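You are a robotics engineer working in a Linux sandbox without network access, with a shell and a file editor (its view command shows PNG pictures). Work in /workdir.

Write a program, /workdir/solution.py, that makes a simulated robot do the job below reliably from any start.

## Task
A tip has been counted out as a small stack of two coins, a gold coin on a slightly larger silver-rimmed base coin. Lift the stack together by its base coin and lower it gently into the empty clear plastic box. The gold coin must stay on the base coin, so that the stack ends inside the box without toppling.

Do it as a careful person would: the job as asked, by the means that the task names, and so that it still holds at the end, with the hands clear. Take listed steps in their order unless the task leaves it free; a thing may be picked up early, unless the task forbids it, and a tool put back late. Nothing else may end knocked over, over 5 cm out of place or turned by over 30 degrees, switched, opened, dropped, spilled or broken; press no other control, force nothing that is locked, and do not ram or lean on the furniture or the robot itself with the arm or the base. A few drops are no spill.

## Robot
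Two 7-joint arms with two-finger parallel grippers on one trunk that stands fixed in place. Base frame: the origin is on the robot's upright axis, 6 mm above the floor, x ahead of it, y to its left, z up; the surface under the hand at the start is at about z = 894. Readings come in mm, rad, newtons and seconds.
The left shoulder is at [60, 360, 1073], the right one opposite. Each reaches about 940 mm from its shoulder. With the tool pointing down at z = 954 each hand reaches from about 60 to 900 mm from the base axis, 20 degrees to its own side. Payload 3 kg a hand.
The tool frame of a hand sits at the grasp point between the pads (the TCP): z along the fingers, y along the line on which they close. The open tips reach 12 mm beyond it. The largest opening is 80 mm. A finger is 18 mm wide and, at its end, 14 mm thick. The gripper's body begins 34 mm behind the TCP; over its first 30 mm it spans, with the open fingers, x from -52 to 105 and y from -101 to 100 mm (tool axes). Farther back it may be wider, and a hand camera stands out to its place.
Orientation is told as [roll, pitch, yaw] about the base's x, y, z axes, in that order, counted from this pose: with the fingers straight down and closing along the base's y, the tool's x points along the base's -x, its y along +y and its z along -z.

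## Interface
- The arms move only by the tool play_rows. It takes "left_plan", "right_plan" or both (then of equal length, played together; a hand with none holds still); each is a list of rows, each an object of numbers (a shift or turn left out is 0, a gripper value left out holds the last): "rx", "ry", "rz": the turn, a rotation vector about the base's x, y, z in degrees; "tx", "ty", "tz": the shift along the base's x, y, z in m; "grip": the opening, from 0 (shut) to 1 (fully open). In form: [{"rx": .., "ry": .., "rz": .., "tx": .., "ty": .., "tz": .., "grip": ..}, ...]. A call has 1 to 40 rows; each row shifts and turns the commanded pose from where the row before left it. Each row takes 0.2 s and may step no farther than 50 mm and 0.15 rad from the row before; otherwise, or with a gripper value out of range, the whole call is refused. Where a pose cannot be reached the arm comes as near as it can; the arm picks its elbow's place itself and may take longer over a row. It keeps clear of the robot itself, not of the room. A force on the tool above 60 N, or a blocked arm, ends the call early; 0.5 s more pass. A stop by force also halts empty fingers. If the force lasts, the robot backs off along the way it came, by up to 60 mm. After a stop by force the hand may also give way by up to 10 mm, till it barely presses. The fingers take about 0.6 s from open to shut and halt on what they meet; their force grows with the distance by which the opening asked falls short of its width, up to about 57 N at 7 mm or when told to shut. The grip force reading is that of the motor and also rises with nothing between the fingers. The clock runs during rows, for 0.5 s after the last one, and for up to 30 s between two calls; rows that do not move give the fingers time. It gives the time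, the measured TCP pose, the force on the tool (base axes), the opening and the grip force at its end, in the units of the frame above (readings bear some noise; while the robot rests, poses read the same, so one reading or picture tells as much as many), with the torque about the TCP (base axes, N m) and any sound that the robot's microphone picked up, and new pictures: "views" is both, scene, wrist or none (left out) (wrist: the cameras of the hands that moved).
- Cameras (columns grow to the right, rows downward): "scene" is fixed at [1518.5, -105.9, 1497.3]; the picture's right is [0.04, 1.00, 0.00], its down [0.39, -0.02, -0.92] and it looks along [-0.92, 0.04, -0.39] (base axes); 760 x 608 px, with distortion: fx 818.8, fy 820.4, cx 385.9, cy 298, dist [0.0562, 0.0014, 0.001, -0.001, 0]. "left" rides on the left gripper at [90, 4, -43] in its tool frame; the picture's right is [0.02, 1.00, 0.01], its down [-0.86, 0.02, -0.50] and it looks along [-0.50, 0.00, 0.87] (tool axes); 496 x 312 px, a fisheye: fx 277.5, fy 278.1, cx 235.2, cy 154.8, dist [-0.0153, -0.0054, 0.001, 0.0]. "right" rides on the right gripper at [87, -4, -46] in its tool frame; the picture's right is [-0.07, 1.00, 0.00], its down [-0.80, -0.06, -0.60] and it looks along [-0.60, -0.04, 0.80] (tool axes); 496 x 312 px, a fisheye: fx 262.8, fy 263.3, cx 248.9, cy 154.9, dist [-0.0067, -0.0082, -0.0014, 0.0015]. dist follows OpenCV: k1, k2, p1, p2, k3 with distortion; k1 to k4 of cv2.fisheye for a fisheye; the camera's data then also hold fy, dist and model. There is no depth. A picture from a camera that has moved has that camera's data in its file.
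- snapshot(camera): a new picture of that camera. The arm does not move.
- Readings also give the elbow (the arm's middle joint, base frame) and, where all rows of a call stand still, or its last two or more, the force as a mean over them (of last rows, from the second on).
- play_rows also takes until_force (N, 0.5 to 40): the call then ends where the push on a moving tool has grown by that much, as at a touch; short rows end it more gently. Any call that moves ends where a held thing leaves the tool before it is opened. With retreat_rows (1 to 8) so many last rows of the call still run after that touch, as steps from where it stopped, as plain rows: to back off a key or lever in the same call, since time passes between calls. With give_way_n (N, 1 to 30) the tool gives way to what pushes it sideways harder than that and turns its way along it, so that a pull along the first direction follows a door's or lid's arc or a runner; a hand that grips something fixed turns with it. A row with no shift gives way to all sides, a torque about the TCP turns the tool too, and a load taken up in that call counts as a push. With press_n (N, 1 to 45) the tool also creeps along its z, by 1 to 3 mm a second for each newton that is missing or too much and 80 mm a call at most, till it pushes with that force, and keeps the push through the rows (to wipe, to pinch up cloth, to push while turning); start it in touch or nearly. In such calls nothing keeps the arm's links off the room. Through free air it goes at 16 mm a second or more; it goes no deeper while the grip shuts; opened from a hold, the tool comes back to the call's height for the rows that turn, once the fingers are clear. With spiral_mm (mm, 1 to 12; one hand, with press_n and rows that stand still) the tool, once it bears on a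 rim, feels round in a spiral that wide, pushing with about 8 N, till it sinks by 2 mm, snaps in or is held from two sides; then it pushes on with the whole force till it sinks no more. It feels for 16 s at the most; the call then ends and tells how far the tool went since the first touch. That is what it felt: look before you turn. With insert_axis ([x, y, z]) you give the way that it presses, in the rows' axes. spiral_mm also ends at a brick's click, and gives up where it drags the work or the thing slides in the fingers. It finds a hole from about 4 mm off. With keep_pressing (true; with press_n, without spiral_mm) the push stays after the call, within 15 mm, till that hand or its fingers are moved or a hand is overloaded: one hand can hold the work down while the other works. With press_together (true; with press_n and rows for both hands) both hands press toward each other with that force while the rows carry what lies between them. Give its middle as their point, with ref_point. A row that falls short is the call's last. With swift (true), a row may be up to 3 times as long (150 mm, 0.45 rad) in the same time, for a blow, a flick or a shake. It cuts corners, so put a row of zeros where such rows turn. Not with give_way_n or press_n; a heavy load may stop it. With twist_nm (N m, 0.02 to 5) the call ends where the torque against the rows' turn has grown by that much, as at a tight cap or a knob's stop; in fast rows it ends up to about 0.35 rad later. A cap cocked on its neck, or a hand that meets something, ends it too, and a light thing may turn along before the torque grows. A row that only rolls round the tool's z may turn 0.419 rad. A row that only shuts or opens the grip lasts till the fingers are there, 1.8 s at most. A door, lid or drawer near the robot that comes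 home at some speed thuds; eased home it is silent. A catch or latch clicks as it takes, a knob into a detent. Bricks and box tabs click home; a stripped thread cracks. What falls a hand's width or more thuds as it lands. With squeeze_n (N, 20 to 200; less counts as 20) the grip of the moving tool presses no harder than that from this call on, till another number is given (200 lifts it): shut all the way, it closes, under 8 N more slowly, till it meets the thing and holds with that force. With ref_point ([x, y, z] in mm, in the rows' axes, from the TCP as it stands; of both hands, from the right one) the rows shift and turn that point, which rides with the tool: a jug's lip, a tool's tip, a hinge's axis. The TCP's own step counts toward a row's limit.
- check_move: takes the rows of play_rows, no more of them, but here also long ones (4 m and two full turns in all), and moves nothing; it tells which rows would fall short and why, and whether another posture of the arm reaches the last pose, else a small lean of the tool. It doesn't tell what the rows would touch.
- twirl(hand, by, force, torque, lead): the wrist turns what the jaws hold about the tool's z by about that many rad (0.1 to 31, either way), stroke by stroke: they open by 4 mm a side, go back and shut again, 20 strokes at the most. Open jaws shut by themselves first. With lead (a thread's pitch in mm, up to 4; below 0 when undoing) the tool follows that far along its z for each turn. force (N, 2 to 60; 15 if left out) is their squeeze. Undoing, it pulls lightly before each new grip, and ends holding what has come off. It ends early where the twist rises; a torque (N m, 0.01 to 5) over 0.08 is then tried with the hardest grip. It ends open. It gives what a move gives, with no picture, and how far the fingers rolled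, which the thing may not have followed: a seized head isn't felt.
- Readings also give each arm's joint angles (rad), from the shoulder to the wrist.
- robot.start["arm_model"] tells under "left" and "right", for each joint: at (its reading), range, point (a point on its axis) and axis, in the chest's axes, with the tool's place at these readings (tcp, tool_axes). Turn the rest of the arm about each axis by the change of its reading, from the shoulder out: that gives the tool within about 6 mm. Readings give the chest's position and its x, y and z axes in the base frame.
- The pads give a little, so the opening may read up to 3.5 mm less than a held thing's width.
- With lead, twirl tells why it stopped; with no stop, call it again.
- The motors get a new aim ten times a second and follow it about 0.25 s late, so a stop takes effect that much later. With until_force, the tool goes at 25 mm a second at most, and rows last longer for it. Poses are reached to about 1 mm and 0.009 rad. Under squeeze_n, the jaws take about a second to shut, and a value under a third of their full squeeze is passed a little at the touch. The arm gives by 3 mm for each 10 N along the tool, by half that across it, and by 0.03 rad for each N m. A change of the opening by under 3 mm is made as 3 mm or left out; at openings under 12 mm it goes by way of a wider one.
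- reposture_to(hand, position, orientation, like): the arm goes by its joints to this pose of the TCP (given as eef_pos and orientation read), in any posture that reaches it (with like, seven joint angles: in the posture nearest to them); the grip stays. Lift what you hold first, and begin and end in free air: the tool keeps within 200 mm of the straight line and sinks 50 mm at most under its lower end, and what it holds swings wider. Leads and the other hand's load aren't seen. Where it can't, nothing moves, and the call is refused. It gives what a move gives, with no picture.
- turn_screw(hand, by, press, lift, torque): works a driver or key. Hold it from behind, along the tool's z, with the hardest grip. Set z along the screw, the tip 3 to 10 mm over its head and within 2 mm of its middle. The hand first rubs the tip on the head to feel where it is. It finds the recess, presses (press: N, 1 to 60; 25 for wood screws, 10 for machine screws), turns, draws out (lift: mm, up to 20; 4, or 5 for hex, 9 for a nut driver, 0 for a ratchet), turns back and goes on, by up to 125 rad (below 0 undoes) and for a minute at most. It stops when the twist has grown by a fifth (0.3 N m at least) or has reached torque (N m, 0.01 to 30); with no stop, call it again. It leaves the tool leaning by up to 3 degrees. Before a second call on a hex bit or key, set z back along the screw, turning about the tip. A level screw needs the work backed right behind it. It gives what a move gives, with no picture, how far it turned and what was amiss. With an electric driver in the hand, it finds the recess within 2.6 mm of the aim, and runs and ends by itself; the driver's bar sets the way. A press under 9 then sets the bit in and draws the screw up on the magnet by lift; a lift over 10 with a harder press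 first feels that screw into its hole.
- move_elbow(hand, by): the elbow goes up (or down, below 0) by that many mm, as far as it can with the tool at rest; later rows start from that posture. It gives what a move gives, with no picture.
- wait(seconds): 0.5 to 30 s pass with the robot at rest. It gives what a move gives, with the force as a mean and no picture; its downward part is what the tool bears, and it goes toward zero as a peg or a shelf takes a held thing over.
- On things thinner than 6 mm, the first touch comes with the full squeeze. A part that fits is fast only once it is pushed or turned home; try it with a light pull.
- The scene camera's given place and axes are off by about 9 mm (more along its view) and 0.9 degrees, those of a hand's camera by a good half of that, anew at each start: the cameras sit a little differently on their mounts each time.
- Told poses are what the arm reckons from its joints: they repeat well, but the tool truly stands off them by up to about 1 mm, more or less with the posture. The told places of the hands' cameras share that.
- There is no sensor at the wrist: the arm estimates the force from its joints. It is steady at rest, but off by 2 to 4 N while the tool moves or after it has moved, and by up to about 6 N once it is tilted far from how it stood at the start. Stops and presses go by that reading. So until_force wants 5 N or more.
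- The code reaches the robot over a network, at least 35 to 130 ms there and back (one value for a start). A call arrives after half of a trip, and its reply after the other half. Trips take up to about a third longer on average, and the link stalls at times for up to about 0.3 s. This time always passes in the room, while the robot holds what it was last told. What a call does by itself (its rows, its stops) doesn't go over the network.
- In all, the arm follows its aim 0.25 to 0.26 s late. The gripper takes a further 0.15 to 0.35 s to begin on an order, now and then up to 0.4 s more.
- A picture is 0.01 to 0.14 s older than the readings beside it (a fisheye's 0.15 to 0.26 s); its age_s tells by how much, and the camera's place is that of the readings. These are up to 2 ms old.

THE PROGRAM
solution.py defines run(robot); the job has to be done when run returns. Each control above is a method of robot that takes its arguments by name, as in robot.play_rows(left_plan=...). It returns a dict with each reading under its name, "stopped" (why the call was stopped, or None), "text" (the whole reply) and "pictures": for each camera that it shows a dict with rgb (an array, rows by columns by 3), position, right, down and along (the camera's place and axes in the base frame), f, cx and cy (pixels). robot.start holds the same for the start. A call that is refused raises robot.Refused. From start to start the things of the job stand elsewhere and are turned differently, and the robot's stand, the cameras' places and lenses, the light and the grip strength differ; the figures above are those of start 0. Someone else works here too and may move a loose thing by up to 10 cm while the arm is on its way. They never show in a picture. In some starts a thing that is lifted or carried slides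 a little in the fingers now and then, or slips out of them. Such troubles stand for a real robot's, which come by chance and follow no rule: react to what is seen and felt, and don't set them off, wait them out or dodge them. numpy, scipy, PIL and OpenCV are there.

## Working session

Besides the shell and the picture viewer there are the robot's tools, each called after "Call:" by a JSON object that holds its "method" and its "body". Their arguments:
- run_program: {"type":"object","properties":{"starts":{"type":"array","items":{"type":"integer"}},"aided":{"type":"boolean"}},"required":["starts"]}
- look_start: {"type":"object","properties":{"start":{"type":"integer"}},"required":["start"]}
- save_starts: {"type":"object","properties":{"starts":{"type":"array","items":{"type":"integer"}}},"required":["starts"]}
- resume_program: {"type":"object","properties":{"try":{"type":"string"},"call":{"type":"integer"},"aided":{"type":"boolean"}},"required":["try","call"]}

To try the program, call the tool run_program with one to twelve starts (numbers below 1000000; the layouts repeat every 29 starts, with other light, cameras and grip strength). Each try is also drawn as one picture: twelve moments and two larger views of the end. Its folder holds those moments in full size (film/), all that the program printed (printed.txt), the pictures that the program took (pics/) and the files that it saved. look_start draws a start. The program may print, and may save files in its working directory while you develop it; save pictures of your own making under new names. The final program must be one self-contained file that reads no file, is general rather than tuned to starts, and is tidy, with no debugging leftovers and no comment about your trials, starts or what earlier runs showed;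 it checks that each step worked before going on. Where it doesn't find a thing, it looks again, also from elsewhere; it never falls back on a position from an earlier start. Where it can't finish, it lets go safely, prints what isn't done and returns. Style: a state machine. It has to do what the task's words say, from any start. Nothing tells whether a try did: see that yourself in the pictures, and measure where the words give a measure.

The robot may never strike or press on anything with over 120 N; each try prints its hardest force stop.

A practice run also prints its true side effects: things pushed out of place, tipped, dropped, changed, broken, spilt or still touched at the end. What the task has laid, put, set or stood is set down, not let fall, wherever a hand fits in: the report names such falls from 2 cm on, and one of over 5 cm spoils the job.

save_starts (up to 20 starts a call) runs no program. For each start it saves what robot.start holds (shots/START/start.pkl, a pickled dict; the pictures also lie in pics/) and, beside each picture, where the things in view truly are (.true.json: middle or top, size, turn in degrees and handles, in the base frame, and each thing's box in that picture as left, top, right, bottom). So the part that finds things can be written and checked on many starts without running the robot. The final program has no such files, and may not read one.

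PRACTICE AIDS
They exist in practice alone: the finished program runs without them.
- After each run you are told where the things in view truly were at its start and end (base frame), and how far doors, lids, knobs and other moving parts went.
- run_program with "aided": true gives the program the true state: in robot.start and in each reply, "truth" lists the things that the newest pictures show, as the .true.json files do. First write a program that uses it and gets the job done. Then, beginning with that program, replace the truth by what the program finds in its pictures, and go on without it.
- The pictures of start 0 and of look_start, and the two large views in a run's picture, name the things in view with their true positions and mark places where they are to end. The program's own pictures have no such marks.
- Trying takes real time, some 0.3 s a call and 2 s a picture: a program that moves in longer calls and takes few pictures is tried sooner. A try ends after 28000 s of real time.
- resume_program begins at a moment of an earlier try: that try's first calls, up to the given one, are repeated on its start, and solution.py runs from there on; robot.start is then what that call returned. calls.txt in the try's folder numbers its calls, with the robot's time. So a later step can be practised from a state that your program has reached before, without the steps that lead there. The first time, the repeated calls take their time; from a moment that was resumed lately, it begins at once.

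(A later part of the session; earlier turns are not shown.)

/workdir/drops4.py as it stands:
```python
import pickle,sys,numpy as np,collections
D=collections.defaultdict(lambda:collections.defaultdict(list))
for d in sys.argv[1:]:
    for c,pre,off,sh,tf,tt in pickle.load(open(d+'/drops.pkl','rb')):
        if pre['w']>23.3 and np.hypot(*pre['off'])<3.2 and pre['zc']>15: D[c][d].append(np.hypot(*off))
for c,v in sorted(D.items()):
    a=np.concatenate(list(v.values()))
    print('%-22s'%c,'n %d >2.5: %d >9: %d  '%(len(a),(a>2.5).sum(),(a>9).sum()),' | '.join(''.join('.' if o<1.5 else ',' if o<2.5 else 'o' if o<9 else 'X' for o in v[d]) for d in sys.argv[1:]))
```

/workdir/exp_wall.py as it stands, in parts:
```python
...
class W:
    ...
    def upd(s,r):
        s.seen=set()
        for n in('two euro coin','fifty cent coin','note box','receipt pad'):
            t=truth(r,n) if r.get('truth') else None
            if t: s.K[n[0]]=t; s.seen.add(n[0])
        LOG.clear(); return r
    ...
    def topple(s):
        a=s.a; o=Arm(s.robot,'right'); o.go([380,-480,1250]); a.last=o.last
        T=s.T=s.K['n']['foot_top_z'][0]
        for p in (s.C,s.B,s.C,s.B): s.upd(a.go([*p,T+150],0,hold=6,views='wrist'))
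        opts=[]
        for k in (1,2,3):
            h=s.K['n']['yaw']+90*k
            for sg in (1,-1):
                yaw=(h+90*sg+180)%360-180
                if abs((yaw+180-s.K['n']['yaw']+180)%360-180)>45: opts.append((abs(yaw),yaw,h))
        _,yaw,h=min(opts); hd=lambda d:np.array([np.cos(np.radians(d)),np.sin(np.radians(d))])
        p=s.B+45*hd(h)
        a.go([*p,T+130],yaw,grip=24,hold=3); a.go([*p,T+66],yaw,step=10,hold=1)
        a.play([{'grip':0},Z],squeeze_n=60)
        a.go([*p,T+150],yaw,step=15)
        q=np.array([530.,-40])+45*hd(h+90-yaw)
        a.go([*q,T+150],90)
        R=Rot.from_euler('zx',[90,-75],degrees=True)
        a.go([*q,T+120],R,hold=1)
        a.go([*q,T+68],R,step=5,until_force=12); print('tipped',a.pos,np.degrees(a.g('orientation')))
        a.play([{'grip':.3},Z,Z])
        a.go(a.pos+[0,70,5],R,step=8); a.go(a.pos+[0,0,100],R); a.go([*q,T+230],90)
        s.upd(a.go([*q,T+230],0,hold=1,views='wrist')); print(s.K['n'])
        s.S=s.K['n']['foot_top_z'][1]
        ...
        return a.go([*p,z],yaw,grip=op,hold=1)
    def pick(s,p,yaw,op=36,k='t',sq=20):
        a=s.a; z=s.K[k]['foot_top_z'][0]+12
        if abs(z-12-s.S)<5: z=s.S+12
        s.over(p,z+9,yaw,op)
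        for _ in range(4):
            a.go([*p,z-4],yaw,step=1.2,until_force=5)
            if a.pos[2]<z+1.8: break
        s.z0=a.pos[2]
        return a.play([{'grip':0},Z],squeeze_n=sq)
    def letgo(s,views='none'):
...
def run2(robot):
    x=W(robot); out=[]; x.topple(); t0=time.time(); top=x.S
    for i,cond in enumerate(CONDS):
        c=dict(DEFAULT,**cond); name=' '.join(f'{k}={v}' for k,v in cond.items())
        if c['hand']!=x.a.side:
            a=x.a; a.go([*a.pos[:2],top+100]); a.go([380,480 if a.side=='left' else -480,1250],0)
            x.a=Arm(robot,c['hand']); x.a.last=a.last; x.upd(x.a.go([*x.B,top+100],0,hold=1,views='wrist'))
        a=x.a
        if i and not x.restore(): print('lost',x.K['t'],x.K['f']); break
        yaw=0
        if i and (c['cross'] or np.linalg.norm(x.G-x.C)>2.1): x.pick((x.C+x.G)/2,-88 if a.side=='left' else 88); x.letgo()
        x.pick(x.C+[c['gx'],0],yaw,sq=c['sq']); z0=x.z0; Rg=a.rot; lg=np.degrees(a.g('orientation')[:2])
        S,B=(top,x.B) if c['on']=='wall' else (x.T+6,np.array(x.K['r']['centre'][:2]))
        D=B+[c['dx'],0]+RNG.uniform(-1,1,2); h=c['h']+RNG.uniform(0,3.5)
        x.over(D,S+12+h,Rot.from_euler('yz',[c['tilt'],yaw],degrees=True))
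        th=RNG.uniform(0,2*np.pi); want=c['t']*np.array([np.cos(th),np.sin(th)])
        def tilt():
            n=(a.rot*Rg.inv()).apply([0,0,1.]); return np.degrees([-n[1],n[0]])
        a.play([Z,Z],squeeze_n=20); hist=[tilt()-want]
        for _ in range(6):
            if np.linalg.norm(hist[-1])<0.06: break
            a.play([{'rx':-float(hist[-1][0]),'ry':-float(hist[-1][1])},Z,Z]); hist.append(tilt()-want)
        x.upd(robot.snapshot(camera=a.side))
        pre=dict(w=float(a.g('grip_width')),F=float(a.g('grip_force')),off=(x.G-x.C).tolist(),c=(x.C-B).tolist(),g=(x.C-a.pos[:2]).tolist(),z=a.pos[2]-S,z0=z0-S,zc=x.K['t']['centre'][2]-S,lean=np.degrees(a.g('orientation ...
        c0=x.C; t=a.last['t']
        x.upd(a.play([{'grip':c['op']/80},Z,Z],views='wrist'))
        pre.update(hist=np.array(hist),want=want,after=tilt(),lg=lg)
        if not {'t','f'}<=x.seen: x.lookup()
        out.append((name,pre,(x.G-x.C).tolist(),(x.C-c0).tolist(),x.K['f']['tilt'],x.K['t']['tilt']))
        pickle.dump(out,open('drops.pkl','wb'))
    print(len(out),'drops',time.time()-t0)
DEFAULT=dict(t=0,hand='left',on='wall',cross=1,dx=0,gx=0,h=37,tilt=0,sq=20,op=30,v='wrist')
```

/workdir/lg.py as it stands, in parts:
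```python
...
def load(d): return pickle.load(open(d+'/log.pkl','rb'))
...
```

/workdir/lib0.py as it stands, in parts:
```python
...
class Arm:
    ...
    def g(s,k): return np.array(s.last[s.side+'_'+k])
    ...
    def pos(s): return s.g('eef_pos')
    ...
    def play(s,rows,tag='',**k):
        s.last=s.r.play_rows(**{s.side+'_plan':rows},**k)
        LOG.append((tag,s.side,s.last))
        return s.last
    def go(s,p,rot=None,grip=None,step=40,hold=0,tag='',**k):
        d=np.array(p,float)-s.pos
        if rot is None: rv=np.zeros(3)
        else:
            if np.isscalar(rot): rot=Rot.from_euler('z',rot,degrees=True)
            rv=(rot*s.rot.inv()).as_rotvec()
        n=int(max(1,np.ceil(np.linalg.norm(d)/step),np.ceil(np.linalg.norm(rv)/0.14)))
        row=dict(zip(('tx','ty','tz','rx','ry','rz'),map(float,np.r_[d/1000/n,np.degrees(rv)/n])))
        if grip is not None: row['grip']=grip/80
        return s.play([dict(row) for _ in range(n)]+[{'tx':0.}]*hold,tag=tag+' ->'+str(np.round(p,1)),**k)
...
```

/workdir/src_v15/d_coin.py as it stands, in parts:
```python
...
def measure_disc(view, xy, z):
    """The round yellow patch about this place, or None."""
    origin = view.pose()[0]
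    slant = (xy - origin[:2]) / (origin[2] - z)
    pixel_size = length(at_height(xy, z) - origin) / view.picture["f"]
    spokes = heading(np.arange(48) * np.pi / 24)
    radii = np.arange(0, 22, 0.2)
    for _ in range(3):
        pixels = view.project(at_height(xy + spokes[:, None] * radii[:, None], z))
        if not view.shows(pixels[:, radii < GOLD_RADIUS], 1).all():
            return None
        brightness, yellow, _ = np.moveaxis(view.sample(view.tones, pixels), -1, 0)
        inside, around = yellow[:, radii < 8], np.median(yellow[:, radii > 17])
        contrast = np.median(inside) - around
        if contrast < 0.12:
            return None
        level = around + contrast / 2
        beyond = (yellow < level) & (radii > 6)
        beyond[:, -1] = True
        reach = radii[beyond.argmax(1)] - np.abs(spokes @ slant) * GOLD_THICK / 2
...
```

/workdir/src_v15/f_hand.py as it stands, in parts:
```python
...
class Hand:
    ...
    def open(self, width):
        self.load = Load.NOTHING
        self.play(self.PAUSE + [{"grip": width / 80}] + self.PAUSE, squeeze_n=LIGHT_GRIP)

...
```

```bash
cd /workdir && cat > phase2.py <<'E'
import pickle,sys,numpy as np
np.set_printoptions(precision=2,suppress=True,linewidth=200)
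P=np.arange(0.3,3,0.005); tot=0
for d in sys.argv[1:]:
    L=[l for l in pickle.load(open(d+'/drops.pkl','rb')) if l[1]['w']>23.3 and np.hypot(*l[1]['off'])<3.2 and l[1]['zc']>15 and l[0] not in('on=pad','t=2') and l[1]['z0']>5]
    if len(L)<30: continue
    y=np.clip(np.log(np.array([np.hypot(*l[2]) for l in L])+1),0,2.5); y-=y.mean()
    for nm,h in(('z',np.array([l[1]['z'] for l in L])),('z-z0',np.array([l[1]['z']-l[1]['z0'] for l in L]))):
        pw=np.array([abs((y*np.exp(2j*np.pi*h/p)).sum())**2/(y**2).sum() for p in P]); print(d,len(L),nm,P[pw.argmax()].round(2),pw.max().round(1),end='; ')
    tot=tot+pw
    F={'z0':lambda p:p['z0'],'h':lambda p:p['z']-p['z0'],'gx':lambda p:p['g'][0],'|gx|':lambda p:abs(p['g'][0]),'c':lambda p:np.hypot(*p['c']),'off':lambda p:np.hypot(*p['off']),'w':lambda p:p['w'],'roll':lambda p:p['lean'][0],'pitch':lambda p:p['lean'][1],'|roll|':lambda p:abs(p['lean'][0]),'|pitch|':lambda p:abs(p['lean'][1])}
    if 'lg' in L[0][1]: F.update({'groll':lambda p:p['lg'][0],'gpitch':lambda p:p['lg'][1],'|groll|':lambda p:abs(p['lg'][0]),'|gpitch|':lambda p:abs(p['lg'][1])})
    print('\n   ',' '.join('%s:%.1f'%(k,np.corrcoef([f(l[1]) for l in L],y)[0,1]*len(y)**.5) for k,f in F.items()), 'F',np.mean([l[1]['F'] for l in L]).round(1),'w',np.mean([l[1]['w'] for l in L]).round(2))
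print(P[tot.argmax()],tot.max())
E
python phase2.py runs/026_* runs/027_*; python - <<'E'
import pickle,numpy as np
for d in ('6474','6503'):
    L=[l for l in pickle.load(open(f'/workdir/runs/027_start{d}/drops.pkl','rb')) if l[1]['w']>23.3 and np.hypot(*l[1]['off'])<3.2 and l[1]['zc']>15]
    print({k:(np.mean([l[1]['F'] for l in L if l[0]==k]).round(1),np.mean([l[1]['w'] for l in L if l[0]==k]).round(2)) for k in ('t=0 sq=20','t=0 sq=55')})
    print(' '.join('%d,%d/%d,%d'%(*l[2],*l[3]) for l in L if l[0].startswith('t=0 ') and np.hypot(*l[2])>2.5))
    print('T2',' '.join('(%.1f,%.1f)%d,%d/%d,%d'%(l[1]['after'][1],-l[1]['after'][0],*l[2],*l[3]) for l in L if l[0]=='t=2'))
E
```

```text
runs/026_start123 31 z 0.31 4.3; runs/026_start123 31 z-z0 0.93 2.4; 
    z0:1.1 h:-1.6 gx:-0.0 |gx|:0.6 c:-0.4 off:1.4 w:-0.8 roll:-2.3 pitch:1.1 |roll|:0.7 |pitch|:1.8 F 16.6 w 24.4
runs/026_start6387 33 z 0.65 0.9; runs/026_start6387 33 z-z0 0.36 4.6; 
    z0:0.3 h:-0.4 gx:0.8 |gx|:-0.9 c:-0.9 off:0.9 w:0.3 roll:0.7 pitch:-1.7 |roll|:1.0 |pitch|:1.3 F 20.1 w 24.39
runs/026_start6445 33 z 0.56 3.4; runs/026_start6445 33 z-z0 0.39 5.4; 
    z0:-0.2 h:-1.0 gx:-1.6 |gx|:1.1 c:1.1 off:-0.1 w:2.0 roll:-0.9 pitch:0.9 |roll|:0.6 |pitch|:-1.2 F 18.0 w 24.4
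runs/027_start6474 115 z 0.45 3.5; runs/027_start6474 115 z-z0 1.08 2.9; 
    z0:1.3 h:-0.8 gx:0.8 |gx|:-0.7 c:-1.7 off:0.9 w:-0.2 roll:-0.4 pitch:-0.8 |roll|:1.1 |pitch|:1.9 groll:-0.3 gpitch:-0.3 |groll|:-1.3 |gpitch|:0.0 F 18.5 w 24.28
runs/027_start6503 78 z 0.42 2.6; runs/027_start6503 78 z-z0 0.84 3.1; 
    z0:-0.8 h:0.1 gx:-0.9 |gx|:-0.7 c:-0.7 off:0.9 w:-0.1 roll:1.0 pitch:-1.2 |roll|:0.6 |pitch|:0.7 groll:-0.3 gpitch:0.4 |groll|:-0.3 |gpitch|:0.4 F 18.9 w 24.3
0.38500000000000006 10.794136444615127
{'t=0 sq=20': (np.float64(17.6), np.float64(24.35)), 't=0 sq=55': (np.float64(19.4), np.float64(24.21))}
0,-5/0,2 0,-4/0,-2 -3,-1/2,0 -4,-4/2,2 0,-4/0,1 -1,7/0,1 0,-5/0,1 -6,-9/0,0 -6,9/1,0 0,7/0,0 0,7/0,0 5,-2/-3,1 3,5/-3,-3 3,-4/-1,0 -13,0/-2,-1 2,4/-2,-2 2,-4/0,0
T2 (-1.7,-0.1)33,6/5,2 (2.3,0.6)-17,-2/2,-1 (-1.4,-1.1)5,3/1,1 (1.3,1.5)0,0/-2,4 (-0.2,2.0)2,-11/0,0 (0.4,-1.6)0,-4/0,-1 (-0.5,2.2)-2,-18/1,0 (-1.8,1.1)1,-1/0,-1 (-1.8,1.1)6,-3/10,-6 (-0.8,-1.4)0,2/0,0 (1.7,-0.5)-6,3/1,0 (2.3,0.1)-9,-2/-2,0 (-0.0,2.3)4,-21/-2,-2 (-0.4,-2.2)2,8/0,3 (-2.3,-0.7)8,-1/3,1 (1.1,1.5)-7,-7/1,0 (-0.7,2.3)-2,-5/1,-2 (-1.8,0.5)1,0/-1,3 (-0.1,-2.1)-6,29/-1,4 (0.2,2.1)-9,-14/9,12
{'t=0 sq=20': (np.float64(16.7), np.float64(24.4)), 't=0 sq=55': (np.float64(20.9), np.float64(24.21))}
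3,-4/1,0 -2,6/0,-1 -3,-1/0,0 6,16/-1,-3 -2,4/1,0 -6,2/2,-1 -11,14/3,-3 1,9/0,-2 -2,4/0,-1 5,15/1,1 14,10/1,1 -11,8/-1,1 6,-32/0,1 -1,8/0,0 -5,5/0,0 17,-2/-2,0 3,-5/-1,1 -1,18/0,0 -21,-9/0,0 -1,-3/0,0 2,-2/-1,-1 1,-5/0,2 5,-5/-2,2
T2 (-1.5,-0.8)0,-1/0,1 (1.4,1.5)-3,-5/0,2 (0.1,2.2)-3,12/2,-7 (1.1,-1.9)2,-3/0,0 (-0.7,1.6)-10,10/0,-1 (-1.7,1.1)-24,16/19,-12 (-1.5,-2.0)-6,-15/4,9 (2.2,-0.2)-21,-11/4,1 (1.7,-0.6)-8,5/-4,3 (-0.2,-2.3)49,-126/1,-3
```

```bash
cd /workdir && python - <<'E'
import pickle,numpy as np
L=[l for d in ('6474','6503') for l in pickle.load(open(f'/workdir/runs/027_start{d}/drops.pkl','rb')) if l[1]['w']>23.3 and np.hypot(*l[1]['off'])<3.2 and l[1]['zc']>15]
for k in ('t=0 ','t=0.4'):
    M=[l for l in L if l[0].startswith(k)]
    oy=np.clip([l[2][1] for l in M],-6,6); ox=np.clip([l[2][0] for l in M],-6,6)
    z=lambda a,b:round(np.corrcoef(a,b)[0,1]*len(a)**.5,1)
    print(k,'roll',z([l[1]['lean'][0] for l in M],oy),'pitch',z([l[1]['lean'][1] for l in M],ox),'preoff',z([l[1]['off'][1] for l in M],oy),z([l[1]['off'][0] for l in M],ox),oy.std(),ox.std())
s=open('exp_wall.py').read()
s=s.replace("def pick(s,p,yaw,op=36,k='t',sq=20):","def pick(s,p,yaw,op=36,k='t',sq=20,up=0):")
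s=s.replace("""        return a.play([{'grip':0},Z],squeeze_n=sq)""","""        for _ in range(3):
            if up and abs(s.z0+up-a.pos[2])>.25: a.play([{'tz':(s.z0+up-a.pos[2])/1000},Z])
        s.zg=a.pos[2]; s.fz=a.g('wrist_force')[2]
        if sq==0: return a.play([{'grip':24.4/80},Z],squeeze_n=200)
        return a.play([{'grip':0},Z],squeeze_n=sq)""")
s=s.replace("sq=c['sq']); z0","sq=c['sq'],up=c['up']); z0")
i=s.index("        a.play([Z,Z],squeeze_n=20)"); j=s.index("        x.upd(robot.snapshot")
s=s[:i]+"        hist=[tilt()]\n"+s[j:]
s=s.replace("lg=lg)","lg=lg,up=x.zg-z0,fz=x.fz)\n        empty=empty+1 if pre['w']<20 else 0\n        if empty>3: break")
s=s.replace("top=x.S\n","top=x.S; empty=0\n")
s=s.replace("[{'grip':c['op']/80},Z,Z],views='wrist')","[{'grip':c['op']/80},Z,Z],views='wrist',**({'squeeze_n':c['rel']} if c['rel'] else {}))")
s=s.replace("DEFAULT=dict(","DEFAULT=dict(up=0,rel=0,")
s=s.replace("q=np.array([530.,-40])","q=np.array([545.,-10])")
s=s.replace("        S,B=(top","        if not i: a.go([*a.pos[:2],top+60]); x.upd(a.go([*x.B,top+60],hold=3,views='wrist'))\n        S,B=(top")
open('exp_wall.py','w').write(s)
s=open('lib0.py').read()
s=s.replace("        row=dict(zip","        n=min(n,40-hold)\n        row=dict(zip")
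open('lib0.py','w').write(s)
E
(echo "SEED=4;CONDS=[dict(sq=20),dict(up=.5),dict(up=1.0),dict(sq=200,op=60),dict(op=27.5),dict(sq=0),dict(up=-1.5)]*18"; cat lib0.py exp_wall.py) > solution.py; python -m py_compile solution.py
```

```text
t=0  roll -0.2 pitch 0.5 preoff 1.2 -0.5 2.7235681464046553 2.2129305173617615
t=0.4 roll 1.6 pitch -1.4 preoff 1.6 1.0 2.3581910858598447 2.846227345278325
```

Call:
{"method": "run_program", "body": {"starts": [123,6387,6474,6503], "aided": true}}

```text
start 123: the program ran to its end; ended at 54 s after 27 calls; force stops 0; side effects: note box was pushed out of place; tub coin was dropped, not set down; picture: runs/028_start123/film.png
truly, at the start (base frame, mm): two euro coin middle [628.0, 135.0, 910.0], turned -87.0 degrees; note box middle [675.0, 9.0, 947.0], turned 101.0 degrees; fifty cent coin middle [628.0, 135.0, 912.0], turned -87.0 degrees; receipt pad middle [628.0, 135.0, 906.0], turned -87.0 degrees; pay out key middle [788.0, 171.0, 936.0], slid to -0.0 (shut 0.0, open 2.0); ok key middle [791.0, 119.0, 936.0], slid to -0.0 (shut 0.0, open 2.0); plus five key middle [826.0, 173.0, 936.0], slid to -0.0 (shut 0.0, open 2.0)
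truly, at the end (base frame, mm): two euro coin middle [523.0, 5.0, 907.0], turned -76.0 degrees; note box middle [529.0, 8.0, 947.0], turned 168.0 degrees; fifty cent coin middle [531.0, 8.0, 909.0], turned -83.0 degrees; receipt pad middle [628.0, 139.0, 906.0], turned -86.0 degrees; player card middle [781.0, 2.0, 951.0], turned -87.0 degrees; zero key middle [775.0, -104.0, 922.0], slid to -0.0 (shut 0.0, open 2.0); player card middle [817.0, 4.0, 951.0], turned -87.0 degrees; ok key middle [791.0, 119.0, 936.0], slid to -0.0 (shut 0.0, open 2.0); comma key middle [777.0, -132.0, 922.0], slid to -0.0 (shut 0.0, open 2.0); one key middle [801.0, -103.0, 922.0], slid to -0.0 (shut 0.0, open 2.0); pay out key middle [788.0, 171.0, 936.0], slid to -0.0 (shut 0.0, open 2.0); equals key middle [778.0, -160.0, 922.0], slid to -0.0 (shut 0.0, open 2.0); two key middle [803.0, -131.0, 922.0], slid to -0.0 (shut 0.0, open 2.0); player card middle [853.0, 6.0, 951.0], turned -87.0 degrees; plus ten key middle [829.0, 121.0, 936.0], slid to -0.0 (shut 0.0, open 2.0); four key middle [827.0, -101.0, 922.0], slid to -0.0 (shut 0.0, open 2.0)
truly, parts that move: pay out key slides from 0 (shut) to 2 (open) mm: -0 at the start, -0 to -0 on the way, -0 at the end; ok key slides from 0 (shut) to 2 (open) mm: -0 at the start, -0 to -0 on the way, -0 at the end; plus five key slides from 0 (shut) to 2 (open) mm: -0 at the start, -0 to -0 on the way, -0 at the end; plus ten key slides from 0 (shut) to 2 (open) mm: -0 at the start, -0 to -0 on the way, -0 at the end; zero key slides from 0 (shut) to 2 (open) mm: -0 at the start, -0 to -0 on the way, -0 at the end; one key slides from 0 (shut) to 2 (open) mm: -0 at the start, -0 to -0 on the way, -0 at the end; comma key slides from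 0 (shut) to 2 (open) mm: -0 at the start, -0 to -0 on the way, -0 at the end; four key slides from 0 (shut) to 2 (open) mm: -0 at the start, -0 to -0 on the way, -0 at the end
tipped [ 590.8  -10.9 1003. ] [-0.97402825 75.2293585  88.9230498 ]
{'name': 'note box', 'centre': [529.0, 8.0, 947.0], 'size': [92.0, 92.0, 88.0], 'yaw': 168.0, 'tilt': 0, 'foot_top_z': [903.0, 991.0]}
lost {'name': 'two euro coin', 'centre': [523.0, 5.0, 907.0], 'size': [26.0, 26.0, 2.0], 'yaw': -76.0, 'tilt': 0, 'foot_top_z': [906.0, 908.0]} {'name': 'fifty cent coin', 'centre': [531.0, 8.0, 909.0], 'size': [24.0, 24.0, 2.0], 'yaw': -83.0, 'tilt': 0, 'foot_top_z': [908.0, 910.0]}
1 drops 22.737653970718384

start 6387: the program ran to its end; ended at 55 s after 27 calls; force stops 0; side effects: note box was pushed out of place; tub coin was dropped, not set down; picture: runs/028_start6387/film.png
truly, at the start (base frame, mm): two euro coin middle [628.0, 135.0, 910.0], turned -87.0 degrees; note box middle [675.0, 9.0, 947.0], turned 101.0 degrees; plus key middle [780.0, -188.0, 922.0], slid to -0.0 (shut 0.0, open 2.0); equals key middle [778.0, -160.0, 922.0], slid to -0.0 (shut 0.0, open 2.0); comma key middle [777.0, -132.0, 922.0], slid to -0.0 (shut 0.0, open 2.0); fifty cent coin middle [628.0, 135.0, 912.0], turned -87.0 degrees; minus key middle [806.0, -187.0, 922.0], slid to -0.0 (shut 0.0, open 2.0); three key middle [804.0, -159.0, 922.0], slid to -0.0 (shut 0.0, open 2.0); zero key middle [775.0, -104.0, 922.0], slid to -0.0 (shut 0.0, open 2.0); receipt pad middle [628.0, 135.0, 906.0], turned -87.0 degrees; two key middle [803.0, -131.0, 922.0], slid to -0.0 (shut 0.0, open 2.0); ten euro banknote middle [816.0, -253.0, 907.0], its own corners [[756.0, -292.0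, 907.0], [882.0, -281.0, 907.0], [876.0, -215.0, 907.0], [750.0, -225.0, 907.0]], 100% lying open; times key middle [832.0, -185.0, 922.0], slid to -0.0 (shut 0.0, open 2.0); one key middle [801.0, -103.0, 922.0], slid to -0.0 (shut 0.0, open 2.0); six key middle [830.0, -157.0, 922.0], slid to -0.0 (shut 0.0, open 2.0); five key middle [829.0, -129.0, 922.0], slid to -0.0 (shut 0.0, open 2.0)
truly, at the end (base frame, mm): two euro coin middle [557.0, -115.0, 907.0], turned -87.0 degrees; note box middle [557.0, -116.0, 947.0], turned -171.0 degrees; fifty cent coin middle [555.0, -111.0, 909.0], turned -87.0 degrees; zero key middle [775.0, -104.0, 922.0], slid to -0.0 (shut 0.0, open 2.0); comma key middle [777.0, -132.0, 922.0], slid to -0.0 (shut 0.0, open 2.0); equals key middle [778.0, -160.0, 922.0], slid to -0.0 (shut 0.0, open 2.0); plus key middle [780.0, -188.0, 922.0], slid to -0.0 (shut 0.0, open 2.0); player card middle [781.0, 2.0, 951.0], turned -87.0 degrees; one key middle [801.0, -103.0, 922.0], slid to -0.0 (shut 0.0, open 2.0); two key middle [803.0, -131.0, 922.0], slid to -0.0 (shut 0.0, open 2.0); three key middle [804.0, -159.0, 922.0], slid to -0.0 (shut 0.0, open 2.0); minus key middle [806.0, -187.0, 922.0], slid to -0.0 (shut 0.0, open 2.0); receipt pad middle [628.0, 136.0, 906.0], turned -87.0 degrees; four key middle [827.0, -101.0, 922.0], slid to -0.0 (shut 0.0, open 2.0); five key middle [829.0, -129.0, 922.0], slid to -0.0 (shut 0.0, open 2.0); player card middle [817.0, 4.0, 951.0], turned -87.0 degrees
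truly, parts that move: plus key slides from 0 (shut) to 2 (open) mm: -0 at the start, -0 to -0 on the way, -0 at the end; equals key slides from 0 (shut) to 2 (open) mm: -0 at the start, -0 to -0 on the way, -0 at the end; comma key slides from 0 (shut) to 2 (open) mm: -0 at the start, -0 to -0 on the way, -0 at the end; minus key slides from 0 (shut) to 2 (open) mm: -0 at the start, -0 to -0 on the way, -0 at the end; three key slides from 0 (shut) to 2 (open) mm: -0 at the start, -0 to -0 on the way, -0 at the end; zero key slides from 0 (shut) to 2 (open) mm: -0 at the start, -0 to -0 on the way, -0 at the end; two key slides from 0 (shut) to 2 (open) mm: -0 at the start, -0 to -0 on the way, -0 at the end; times key slides from 0 (shut) to 2 (open) mm: -0 at the start, -0 to -0 on the way, -0 at the end
tipped [590.4 -10.8 971. ] [ 0.68754935 75.00017538 90.81381053]
{'name': 'note box', 'centre': [557.0, -116.0, 947.0], 'size': [92.0, 92.0, 88.0], 'yaw': -171.0, 'tilt': 0, 'foot_top_z': [903.0, 991.0]}
lost {'name': 'two euro coin', 'centre': [557.0, -115.0, 907.0], 'size': [26.0, 26.0, 2.0], 'yaw': -87.0, 'tilt': 0, 'foot_top_z': [906.0, 908.0]} {'name': 'fifty cent coin', 'centre': [555.0, -111.0, 909.0], 'size': [24.0, 24.0, 2.0], 'yaw': -87.0, 'tilt': 0, 'foot_top_z': [908.0, 910.0]}
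1 drops 21.546477794647217

start 6474: the program ran to its end; ended at 57 s after 27 calls; force stops 0; side effects: note box was pushed out of place; tub coin was pushed out of place; tub coin was dropped, not set down; tub coin was dropped, not set down; picture: runs/028_start6474/film.png
truly, at the start (base frame, mm): two euro coin middle [628.0, 135.0, 910.0], turned -87.0 degrees; note box middle [675.0, 9.0, 947.0], turned 101.0 degrees; equals key middle [778.0, -160.0, 922.0], slid to -0.0 (shut 0.0, open 2.0); comma key middle [777.0, -132.0, 922.0], slid to -0.0 (shut 0.0, open 2.0); plus key middle [780.0, -188.0, 922.0], slid to -0.0 (shut 0.0, open 2.0); zero key middle [775.0, -104.0, 922.0], slid to -0.0 (shut 0.0, open 2.0); fifty cent coin middle [628.0, 135.0, 912.0], turned -87.0 degrees; receipt pad middle [628.0, 135.0, 906.0], turned -87.0 degrees; player card middle [781.0, 2.0, 951.0], turned -87.0 degrees; three key middle [804.0, -159.0, 922.0], slid to -0.0 (shut 0.0, open 2.0); two key middle [803.0, -131.0, 922.0], slid to -0.0 (shut 0.0, open 2.0); minus key middle [806.0, -187.0, 922.0], slid to -0.0 (shut 0.0, open 2.0); one key middle [801.0, -103.0, 922.0], slid to -0.0 (shut 0.0, open 2.0); six key middle [830.0, -157.0, 922.0], slid to -0.0 (shut 0.0, open 2.0); five key middle [829.0, -129.0, 922.0], slid to -0.0 (shut 0.0, open 2.0); times key middle [832.0, -185.0, 922.0], slid to -0.0 (shut 0.0, open 2.0)
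truly, at the end (base frame, mm): two euro coin middle [587.0, -88.0, 907.0], turned -78.0 degrees; note box middle [576.0, -75.0, 947.0], turned -137.0 degrees; fifty cent coin middle [566.0, -65.0, 907.0], turned 177.0 degrees; zero key middle [775.0, -104.0, 922.0], slid to -0.0 (shut 0.0, open 2.0); player card middle [781.0, 2.0, 951.0], turned -87.0 degrees; comma key middle [777.0, -132.0, 922.0], slid to -0.0 (shut 0.0, open 2.0); equals key middle [778.0, -160.0, 922.0], slid to -0.0 (shut 0.0, open 2.0); one key middle [801.0, -103.0, 922.0], slid to -0.0 (shut 0.0, open 2.0); receipt pad middle [628.0, 137.0, 906.0], turned -87.0 degrees; plus key middle [780.0, -188.0, 922.0], slid to -0.0 (shut 0.0, open 2.0); player card middle [817.0, 4.0, 951.0], turned -87.0 degrees; four key middle [827.0, -101.0, 922.0], slid to -0.0 (shut 0.0, open 2.0); minus key middle [806.0, -187.0, 922.0], slid to -0.0 (shut 0.0, open 2.0); calculator middle [839.0, -143.0, 912.0], turned -87.0 degrees; player card middle [853.0, 6.0, 951.0], turned -87.0 degrees; seven key middle [853.0, -100.0, 922.0], slid to -0.0 (shut 0.0, open 2.0)
truly, parts that move: equals key slides from 0 (shut) to 2 (open) mm: -0 at the start, -0 to -0 on the way, -0 at the end; comma key slides from 0 (shut) to 2 (open) mm: -0 at the start, -0 to -0 on the way, -0 at the end; plus key slides from 0 (shut) to 2 (open) mm: -0 at the start, -0 to -0 on the way, -0 at the end; zero key slides from 0 (shut) to 2 (open) mm: -0 at the start, -0 to -0 on the way, -0 at the end; three key slides from 0 (shut) to 2 (open) mm: -0 at the start, -0 to -0 on the way, -0 at the end; two key slides from 0 (shut) to 2 (open) mm: -0 at the start, -0 to -0 on the way, -0 at the end; minus key slides from 0 (shut)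 to 2 (open) mm: -0 at the start, -0 to -0 on the way, -0 at the end; one key slides from 0 (shut) to 2 (open) mm: -0 at the start, -0 to -0 on the way, -0 at the end
tipped [ 591.3   -9.2 1000.4] [-1.08861981 75.11476694 89.09493714]
{'name': 'note box', 'centre': [573.0, 1.0, 947.0], 'size': [92.0, 92.0, 88.0], 'yaw': -136.0, 'tilt': 0, 'foot_top_z': [903.0, 991.0]}
lost {'name': 'two euro coin', 'centre': [587.0, -88.0, 907.0], 'size': [26.0, 26.0, 2.0], 'yaw': -78.0, 'tilt': 0, 'foot_top_z': [906.0, 908.0]} {'name': 'fifty cent coin', 'centre': [566.0, -65.0, 907.0], 'size': [24.0, 24.0, 2.0], 'yaw': 177.0, 'tilt': 180, 'foot_top_z': [906.0, 908.0]}
1 drops 24.087714195251465

start 6503: the program ran to its end; ended at 54 s after 27 calls; force stops 0; side effects: tub coin was pushed out of place; note box was pushed out of place; tub coin was dropped, not set down; tub coin was dropped, not set down; picture: runs/028_start6503/film.png
truly, at the start (base frame, mm): two euro coin middle [628.0, 135.0, 910.0], turned -87.0 degrees; note box middle [675.0, 9.0, 947.0], turned 101.0 degrees; plus key middle [780.0, -188.0, 922.0], slid to -0.0 (shut 0.0, open 2.0); fifty cent coin middle [628.0, 135.0, 912.0], turned -87.0 degrees; equals key middle [778.0, -160.0, 922.0], slid to -0.0 (shut 0.0, open 2.0); comma key middle [777.0, -132.0, 922.0], slid to -0.0 (shut 0.0, open 2.0); receipt pad middle [628.0, 135.0, 906.0], turned -87.0 degrees; zero key middle [775.0, -104.0, 922.0], slid to -0.0 (shut 0.0, open 2.0); minus key middle [806.0, -187.0, 922.0], slid to -0.0 (shut 0.0, open 2.0); three key middle [804.0, -159.0, 922.0], slid to -0.0 (shut 0.0, open 2.0); two key middle [803.0, -131.0, 922.0], slid to -0.0 (shut 0.0, open 2.0); one key middle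 [801.0, -103.0, 922.0], slid to -0.0 (shut 0.0, open 2.0); times key middle [832.0, -185.0, 922.0], slid to -0.0 (shut 0.0, open 2.0); six key middle [830.0, -157.0, 922.0], slid to -0.0 (shut 0.0, open 2.0); ten euro banknote middle [816.0, -253.0, 907.0], its own corners [[756.0, -292.0, 907.0], [882.0, -281.0, 907.0], [876.0, -215.0, 907.0], [750.0, -225.0, 907.0]], 100% lying open; five key middle [829.0, -129.0, 922.0], slid to -0.0 (shut 0.0, open 2.0)
truly, at the end (base frame, mm): two euro coin middle [598.0, 3.0, 907.0], turned -70.0 degrees; note box middle [585.0, -15.0, 947.0], turned -145.0 degrees; fifty cent coin middle [578.0, -21.0, 907.0], turned -56.0 degrees; receipt pad middle [628.0, 136.0, 906.0], turned -87.0 degrees; player card middle [781.0, 2.0, 951.0], turned -87.0 degrees; zero key middle [775.0, -104.0, 922.0], slid to -0.0 (shut 0.0, open 2.0); player card middle [817.0, 4.0, 951.0], turned -87.0 degrees; comma key middle [777.0, -132.0, 922.0], slid to -0.0 (shut 0.0, open 2.0); one key middle [801.0, -103.0, 922.0], slid to -0.0 (shut 0.0, open 2.0); ok key middle [791.0, 119.0, 936.0], slid to -0.0 (shut 0.0, open 2.0); equals key middle [778.0, -160.0, 922.0], slid to -0.0 (shut 0.0, open 2.0); two key middle [803.0, -131.0, 922.0], slid to -0.0 (shut 0.0, open 2.0); player card middle [853.0, 6.0, 951.0], turned -87.0 degrees; plus key middle [780.0, -188.0, 922.0], slid to -0.0 (shut 0.0, open 2.0); three key middle [804.0, -159.0, 922.0], slid to -0.0 (shut 0.0, open 2.0); pay out key middle [788.0, 171.0, 936.0], slid to -0.0 (shut 0.0, open 2.0)
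truly, parts that move: plus key slides from 0 (shut) to 2 (open) mm: -0 at the start, -0 to -0 on the way, -0 at the end; equals key slides from 0 (shut) to 2 (open) mm: -0 at the start, -0 to -0 on the way, -0 at the end; comma key slides from 0 (shut) to 2 (open) mm: -0 at the start, -0 to -0 on the way, -0 at the end; zero key slides from 0 (shut) to 2 (open) mm: -0 at the start, -0 to -0 on the way, -0 at the end; minus key slides from 0 (shut) to 2 (open) mm: -0 at the start, -0 to -0 on the way, -0 at the end; three key slides from 0 (shut) to 2 (open) mm: -0 at the start, -0 to -0 on the way, -0 at the end; two key slides from 0 (shut) to 2 (open) mm: -0 at the start, -0 to -0 on the way, -0 at the end; one key slides from 0 (shut) to 2 (open) mm: -0 at the start, -0 to -0 on the way, -0 at the end
tipped [590.4 -10.  989.8] [ 0.80214091 75.28665428 90.69921897]
{'name': 'note box', 'centre': [585.0, -15.0, 947.0], 'size': [92.0, 92.0, 88.0], 'yaw': -145.0, 'tilt': 0, 'foot_top_z': [903.0, 991.0]}
lost {'name': 'two euro coin', 'centre': [598.0, 3.0, 907.0], 'size': [26.0, 26.0, 2.0], 'yaw': -70.0, 'tilt': 0, 'foot_top_z': [906.0, 908.0]} {'name': 'fifty cent coin', 'centre': [578.0, -21.0, 907.0], 'size': [24.0, 24.0, 2.0], 'yaw': -56.0, 'tilt': 180, 'foot_top_z': [906.0, 908.0]}
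1 drops 21.77570104598999
```

```bash
cd /workdir && sed -i 's/q=np.array(\[545.,-10\])/q=np.array([530.,-40])/; s/x.topple(); t0=time.time();/x.topple(); t0=time.time(); assert x.K["n"]["tilt"]>80;/' exp_wall.py && (echo "SEED=4;CONDS=[dict(sq=20),dict(up=.5),dict(up=1.0),dict(sq=200,op=60),dict(op=27.5),dict(sq=0),dict(up=-1.5)]*22"; cat lib0.py exp_wall.py) > solution.py; python -m py_compile solution.py
```

```text
(no output)
```

Call:
{"method": "run_program", "body": {"starts": [6387,6474,6503], "aided": true}}

```text
start 6387: the program crashed; ended at 39 s after 17 calls; force stops 0; side effects: note box was pushed out of place; picture: runs/029_start6387/film.png
truly, at the start (base frame, mm): two euro coin middle [628.0, 135.0, 910.0], turned -87.0 degrees; note box middle [675.0, 9.0, 947.0], turned 101.0 degrees; plus key middle [780.0, -188.0, 922.0], slid to -0.0 (shut 0.0, open 2.0); equals key middle [778.0, -160.0, 922.0], slid to -0.0 (shut 0.0, open 2.0); comma key middle [777.0, -132.0, 922.0], slid to -0.0 (shut 0.0, open 2.0); fifty cent coin middle [628.0, 135.0, 912.0], turned -87.0 degrees; minus key middle [806.0, -187.0, 922.0], slid to -0.0 (shut 0.0, open 2.0); three key middle [804.0, -159.0, 922.0], slid to -0.0 (shut 0.0, open 2.0); zero key middle [775.0, -104.0, 922.0], slid to -0.0 (shut 0.0, open 2.0); receipt pad middle [628.0, 135.0, 906.0], turned -87.0 degrees; two key middle [803.0, -131.0, 922.0], slid to -0.0 (shut 0.0, open 2.0); ten euro banknote middle [816.0, -253.0, 907.0], its own corners [[756.0, -292.0, 907.0], [882.0, -281.0, 907.0], [876.0, -215.0, 907.0], [750.0, -225.0, 907.0]], 100% lying open; times key middle [832.0, -185.0, 922.0], slid to -0.0 (shut 0.0, open 2.0); one key middle [801.0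, -103.0, 922.0], slid to -0.0 (shut 0.0, open 2.0); six key middle [830.0, -157.0, 922.0], slid to -0.0 (shut 0.0, open 2.0); five key middle [829.0, -129.0, 922.0], slid to -0.0 (shut 0.0, open 2.0)
truly, at the end (base frame, mm): two euro coin middle [628.0, 135.0, 910.0], turned -87.0 degrees; note box middle [613.0, 36.0, 947.0], turned 94.0 degrees; player card middle [781.0, 2.0, 951.0], turned -87.0 degrees; fifty cent coin middle [628.0, 135.0, 912.0], turned -87.0 degrees; receipt pad middle [628.0, 135.0, 906.0], turned -87.0 degrees; zero key middle [775.0, -104.0, 922.0], slid to -0.0 (shut 0.0, open 2.0); comma key middle [777.0, -132.0, 922.0], slid to -0.0 (shut 0.0, open 2.0); player card middle [817.0, 4.0, 951.0], turned -87.0 degrees; one key middle [801.0, -103.0, 922.0], slid to -0.0 (shut 0.0, open 2.0); equals key middle [778.0, -160.0, 922.0], slid to -0.0 (shut 0.0, open 2.0); two key middle [803.0, -131.0, 922.0], slid to -0.0 (shut 0.0, open 2.0); plus key middle [780.0, -188.0, 922.0], slid to -0.0 (shut 0.0, open 2.0); ok key middle [791.0, 119.0, 936.0], slid to -0.0 (shut 0.0, open 2.0); three key middle [804.0, -159.0, 922.0], slid to -0.0 (shut 0.0, open 2.0); four key middle [827.0, -101.0, 922.0], slid to -0.0 (shut 0.0, open 2.0); player card middle [853.0, 6.0, 951.0], turned -87.0 degrees
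truly, parts that move: plus key slides from 0 (shut) to 2 (open) mm: -0 at the start, -0 to -0 on the way, -0 at the end; equals key slides from 0 (shut) to 2 (open) mm: -0 at the start, -0 to -0 on the way, -0 at the end; comma key slides from 0 (shut) to 2 (open) mm: -0 at the start, -0 to -0 on the way, -0 at the end; minus key slides from 0 (shut) to 2 (open) mm: -0 at the start, -0 to -0 on the way, -0 at the end; three key slides from 0 (shut) to 2 (open) mm: -0 at the start, -0 to -0 on the way, -0 at the end; zero key slides from 0 (shut) to 2 (open) mm: -0 at the start, -0 to -0 on the way, -0 at the end; two key slides from 0 (shut) to 2 (open) mm: -0 at the start, -0 to -0 on the way, -0 at the end; times key slides from 0 (shut) to 2 (open) mm: -0 at the start, -0 to -0 on the way, -0 at the end
tipped [ 575.7  -40.4 1028.8] [-0.22918312 74.48451337 90.01166962]
{'name': 'note box', 'centre': [613.0, 36.0, 947.0], 'size': [92.0, 92.0, 88.0], 'yaw': 94.0, 'tilt': 0, 'foot_top_z': [903.0, 991.0]}
Traceback (most recent call last):
  File "solution.py", line 121, in run
    try: run2(robot)
         ~~~~^^^^^^^
  File "solution.py", line 124, in run2
    x=W(robot); out=[]; x.topple(); t0=time.time(); assert x.K["n"]["tilt"]>80; top=x.S; empty=0
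                                                           ^^^^^^^^^^^^^^^^^^^
AssertionError

start 6474: the program ran to its end; ended at 2990 s after 1679 calls; force stops 1, the hardest at 81 N; side effects: note box tipped; note box was pushed out of place; tub coin was pushed out of place; picture: runs/029_start6474/film.png
truly, at the start (base frame, mm): two euro coin middle [628.0, 135.0, 910.0], turned -87.0 degrees; note box middle [675.0, 9.0, 947.0], turned 101.0 degrees; equals key middle [778.0, -160.0, 922.0], slid to -0.0 (shut 0.0, open 2.0); comma key middle [777.0, -132.0, 922.0], slid to -0.0 (shut 0.0, open 2.0); plus key middle [780.0, -188.0, 922.0], slid to -0.0 (shut 0.0, open 2.0); zero key middle [775.0, -104.0, 922.0], slid to -0.0 (shut 0.0, open 2.0); fifty cent coin middle [628.0, 135.0, 912.0], turned -87.0 degrees; receipt pad middle [628.0, 135.0, 906.0], turned -87.0 degrees; player card middle [781.0, 2.0, 951.0], turned -87.0 degrees; three key middle [804.0, -159.0, 922.0], slid to -0.0 (shut 0.0, open 2.0); two key middle [803.0, -131.0, 922.0], slid to -0.0 (shut 0.0, open 2.0); minus key middle [806.0, -187.0, 922.0], slid to -0.0 (shut 0.0, open 2.0); one key middle [801.0, -103.0, 922.0], slid to -0.0 (shut 0.0, open 2.0); six key middle [830.0, -157.0, 922.0], slid to -0.0 (shut 0.0, open 2.0); five key middle [829.0, -129.0, 922.0], slid to -0.0 (shut 0.0, open 2.0); times key middle [832.0, -185.0, 922.0], slid to -0.0 (shut 0.0, open 2.0)
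truly, at the end (base frame, mm): 
truly, parts that move: equals key slides from 0 (shut) to 2 (open) mm: -0 at the start, -0 to -0 on the way, -0 at the end; comma key slides from 0 (shut) to 2 (open) mm: -0 at the start, -0 to -0 on the way, -0 at the end; plus key slides from 0 (shut) to 2 (open) mm: -0 at the start, -0 to -0 on the way, -0 at the end; zero key slides from 0 (shut) to 2 (open) mm: -0 at the start, -0 to -0 on the way, -0 at the end; three key slides from 0 (shut) to 2 (open) mm: -0 at the start, -0 to -0 on the way, -0 at the end; two key slides from 0 (shut) to 2 (open) mm: -0 at the start, -0 to -0 on the way, -0 at the end; minus key slides from 0 (shut) to 2 (open) mm: -0 at the start, -0 to -0 on the way, -0 at the end; one key slides from 0 (shut) to 2 (open) mm: -0 at the start, -0 to -0 on the way, -0 at the end
tipped [574.1 -40.2 970.3] [-1.37509871 75.00017538 88.69386669]
{'name': 'note box', 'centre': [531.0, -63.0, 949.0], 'size': [92.0, 92.0, 88.0], 'yaw': 179.0, 'tilt': 90, 'foot_top_z': [903.0, 995.0]}
122 drops 3199.421860933304

start 6503: the program ran to its end; ended at 2126 s after 1193 calls; force stops 0; side effects: note box tipped; note box was pushed out of place; tub coin was pushed out of place; picture: runs/029_start6503/film.png
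truly, at the start (base frame, mm): two euro coin middle [628.0, 135.0, 910.0], turned -87.0 degrees; note box middle [675.0, 9.0, 947.0], turned 101.0 degrees; plus key middle [780.0, -188.0, 922.0], slid to -0.0 (shut 0.0, open 2.0); fifty cent coin middle [628.0, 135.0, 912.0], turned -87.0 degrees; equals key middle [778.0, -160.0, 922.0], slid to -0.0 (shut 0.0, open 2.0); comma key middle [777.0, -132.0, 922.0], slid to -0.0 (shut 0.0, open 2.0); receipt pad middle [628.0, 135.0, 906.0], turned -87.0 degrees; zero key middle [775.0, -104.0, 922.0], slid to -0.0 (shut 0.0, open 2.0); minus key middle [806.0, -187.0, 922.0], slid to -0.0 (shut 0.0, open 2.0); three key middle [804.0, -159.0, 922.0], slid to -0.0 (shut 0.0, open 2.0); two key middle [803.0, -131.0, 922.0], slid to -0.0 (shut 0.0, open 2.0); one key middle [801.0, -103.0, 922.0], slid to -0.0 (shut 0.0, open 2.0); times key middle [832.0, -185.0, 922.0], slid to -0.0 (shut 0.0, open 2.0); six key middle [830.0, -157.0, 922.0], slid to -0.0 (shut 0.0, open 2.0); ten euro banknote middle [816.0, -253.0, 907.0], its own corners [[756.0, -292.0, 907.0], [882.0, -281.0, 907.0], [876.0, -215.0, 907.0], [750.0, -225.0, 907.0]], 100% lying open; five key middle [829.0, -129.0, 922.0], slid to -0.0 (shut 0.0, open 2.0)
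truly, at the end (base frame, mm): 
truly, parts that move: plus key slides from 0 (shut) to 2 (open) mm: -0 at the start, -0 to -0 on the way, -0 at the end; equals key slides from 0 (shut) to 2 (open) mm: -0 at the start, -0 to -0 on the way, -0 at the end; comma key slides from 0 (shut) to 2 (open) mm: -0 at the start, -0 to -0 on the way, -0 at the end; zero key slides from 0 (shut) to 2 (open) mm: -0 at the start, -0 to -0 on the way, -0 at the end; minus key slides from 0 (shut) to 2 (open) mm: -0 at the start, -0 to -0 on the way, -0 at the end; three key slides from 0 (shut) to 2 (open) mm: -0 at the start, -0 to -0 on the way, -0 at the end; two key slides from 0 (shut) to 2 (open) mm: -0 at the start, -0 to -0 on the way, -0 at the end; one key slides from 0 (shut) to 2 (open) mm: -0 at the start, -0 to -0 on the way, -0 at the end
tipped [575.  -40.8 971.3] [ 0.2864789  75.17206272 90.41274007]
{'name': 'note box', 'centre': [531.0, -58.0, 949.0], 'size': [92.0, 92.0, 88.0], 'yaw': -179.0, 'tilt': 90, 'foot_top_z': [903.0, 995.0]}
81 drops 2348.216136932373
```

```bash
cd /workdir; python drops4.py runs/029_start6474 runs/029_start6503; cat > up.py <<'E'
import pickle,sys,numpy as np,collections
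L=[l for d in sys.argv[1:] for l in pickle.load(open(d+'/drops.pkl','rb'))]
for k in sorted({l[0] for l in L}):
    M=[l for l in L if l[0]==k and l[1]['w']>20]; print(k,len(M),'w %.2f F %.0f up %.2f'%tuple(np.median([(l[1]['w'],l[1]['F'],l[1]['up']) for l in M],0)),'invalid',sum(not(l[1]['w']>23.3 and np.hypot(*l[1]['off'])<3.2 and l[1]['zc']>15) for l in M),end='; ')
L=[l for l in L if l[1]['w']>23.3 and np.hypot(*l[1]['off'])<3.2 and l[1]['zc']>15]
print()
print(' '.join('%.1f:%.0f'%(l[1]['up'],np.hypot(*l[2])) for l in sorted(L,key=lambda l:l[1]['up']) if 'up' in l[0]))
E
python up.py runs/029_start6474 runs/029_start6503
```

```text
op=27.5                n 28 >2.5: 9 >9: 4   ..o.....o,Xo...,X | ,...oo.XX..
sq=0                   n 28 >2.5: 4 >9: 0   ...,...,.o....o., | ...o....o..
sq=20                  n 27 >2.5: 14 >9: 3   oo.o...oX.o,o.,. | o.Xo.,Xooo.
sq=200 op=60           n 28 >2.5: 10 >9: 4   .X....,o..oX.o... | .Xo.Xo..,.o
up=-1.5                n 28 >2.5: 8 >9: 3   .,..X.o.o..,.,Xo. | .X.....oo..
up=0.5                 n 25 >2.5: 9 >9: 5   .X.,XXo.o...o... | ..o.XX..,
up=1.0                 n 12 >2.5: 4 >9: 2   ,......o | Xo.X
op=27.5 28 w 24.40 F 18 up 0.00 invalid 0; sq=0 28 w 24.20 F 35 up 0.00 invalid 0; sq=20 28 w 24.40 F 17 up 0.00 invalid 1; sq=200 op=60 28 w 24.00 F 37 up 0.00 invalid 0; up=-1.5 28 w 24.40 F 17 up -0.10 invalid 0; up=0.5 28 w 24.40 F 18 up 0.20 invalid 3; up=1.0 27 w 23.10 F 18 up 1.10 invalid 15; 
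-1.5:2 -0.2:1 -0.2:0 -0.2:0 -0.2:6 -0.2:1 -0.2:1 -0.1:0 -0.1:0 -0.1:0 -0.1:9 -0.1:1 -0.1:8 -0.1:1 -0.1:1 -0.1:1 -0.1:1 -0.1:10 -0.1:7 -0.1:1 -0.1:0 -0.1:17 -0.1:0 -0.1:0 -0.1:0 -0.1:1 -0.1:15 -0.1:1 -0.1:4 -0.1:2 0.0:2 0.0:2 0.0:1 0.0:7 0.0:0 0.1:3 0.1:1 0.1:4 0.2:2 0.2:4 0.2:1 0.2:3 0.2:1 0.3:1 0.4:1 0.6:2 0.8:0 0.9:10 0.9:12 0.9:1 0.9:0 0.9:0 0.9:15 0.9:0 1.0:0 1.0:3 1.1:10 1.1:1 1.1:1 1.1:3 1.2:0 1.2:17 1.2:1 1.2:1 1.2:22
```

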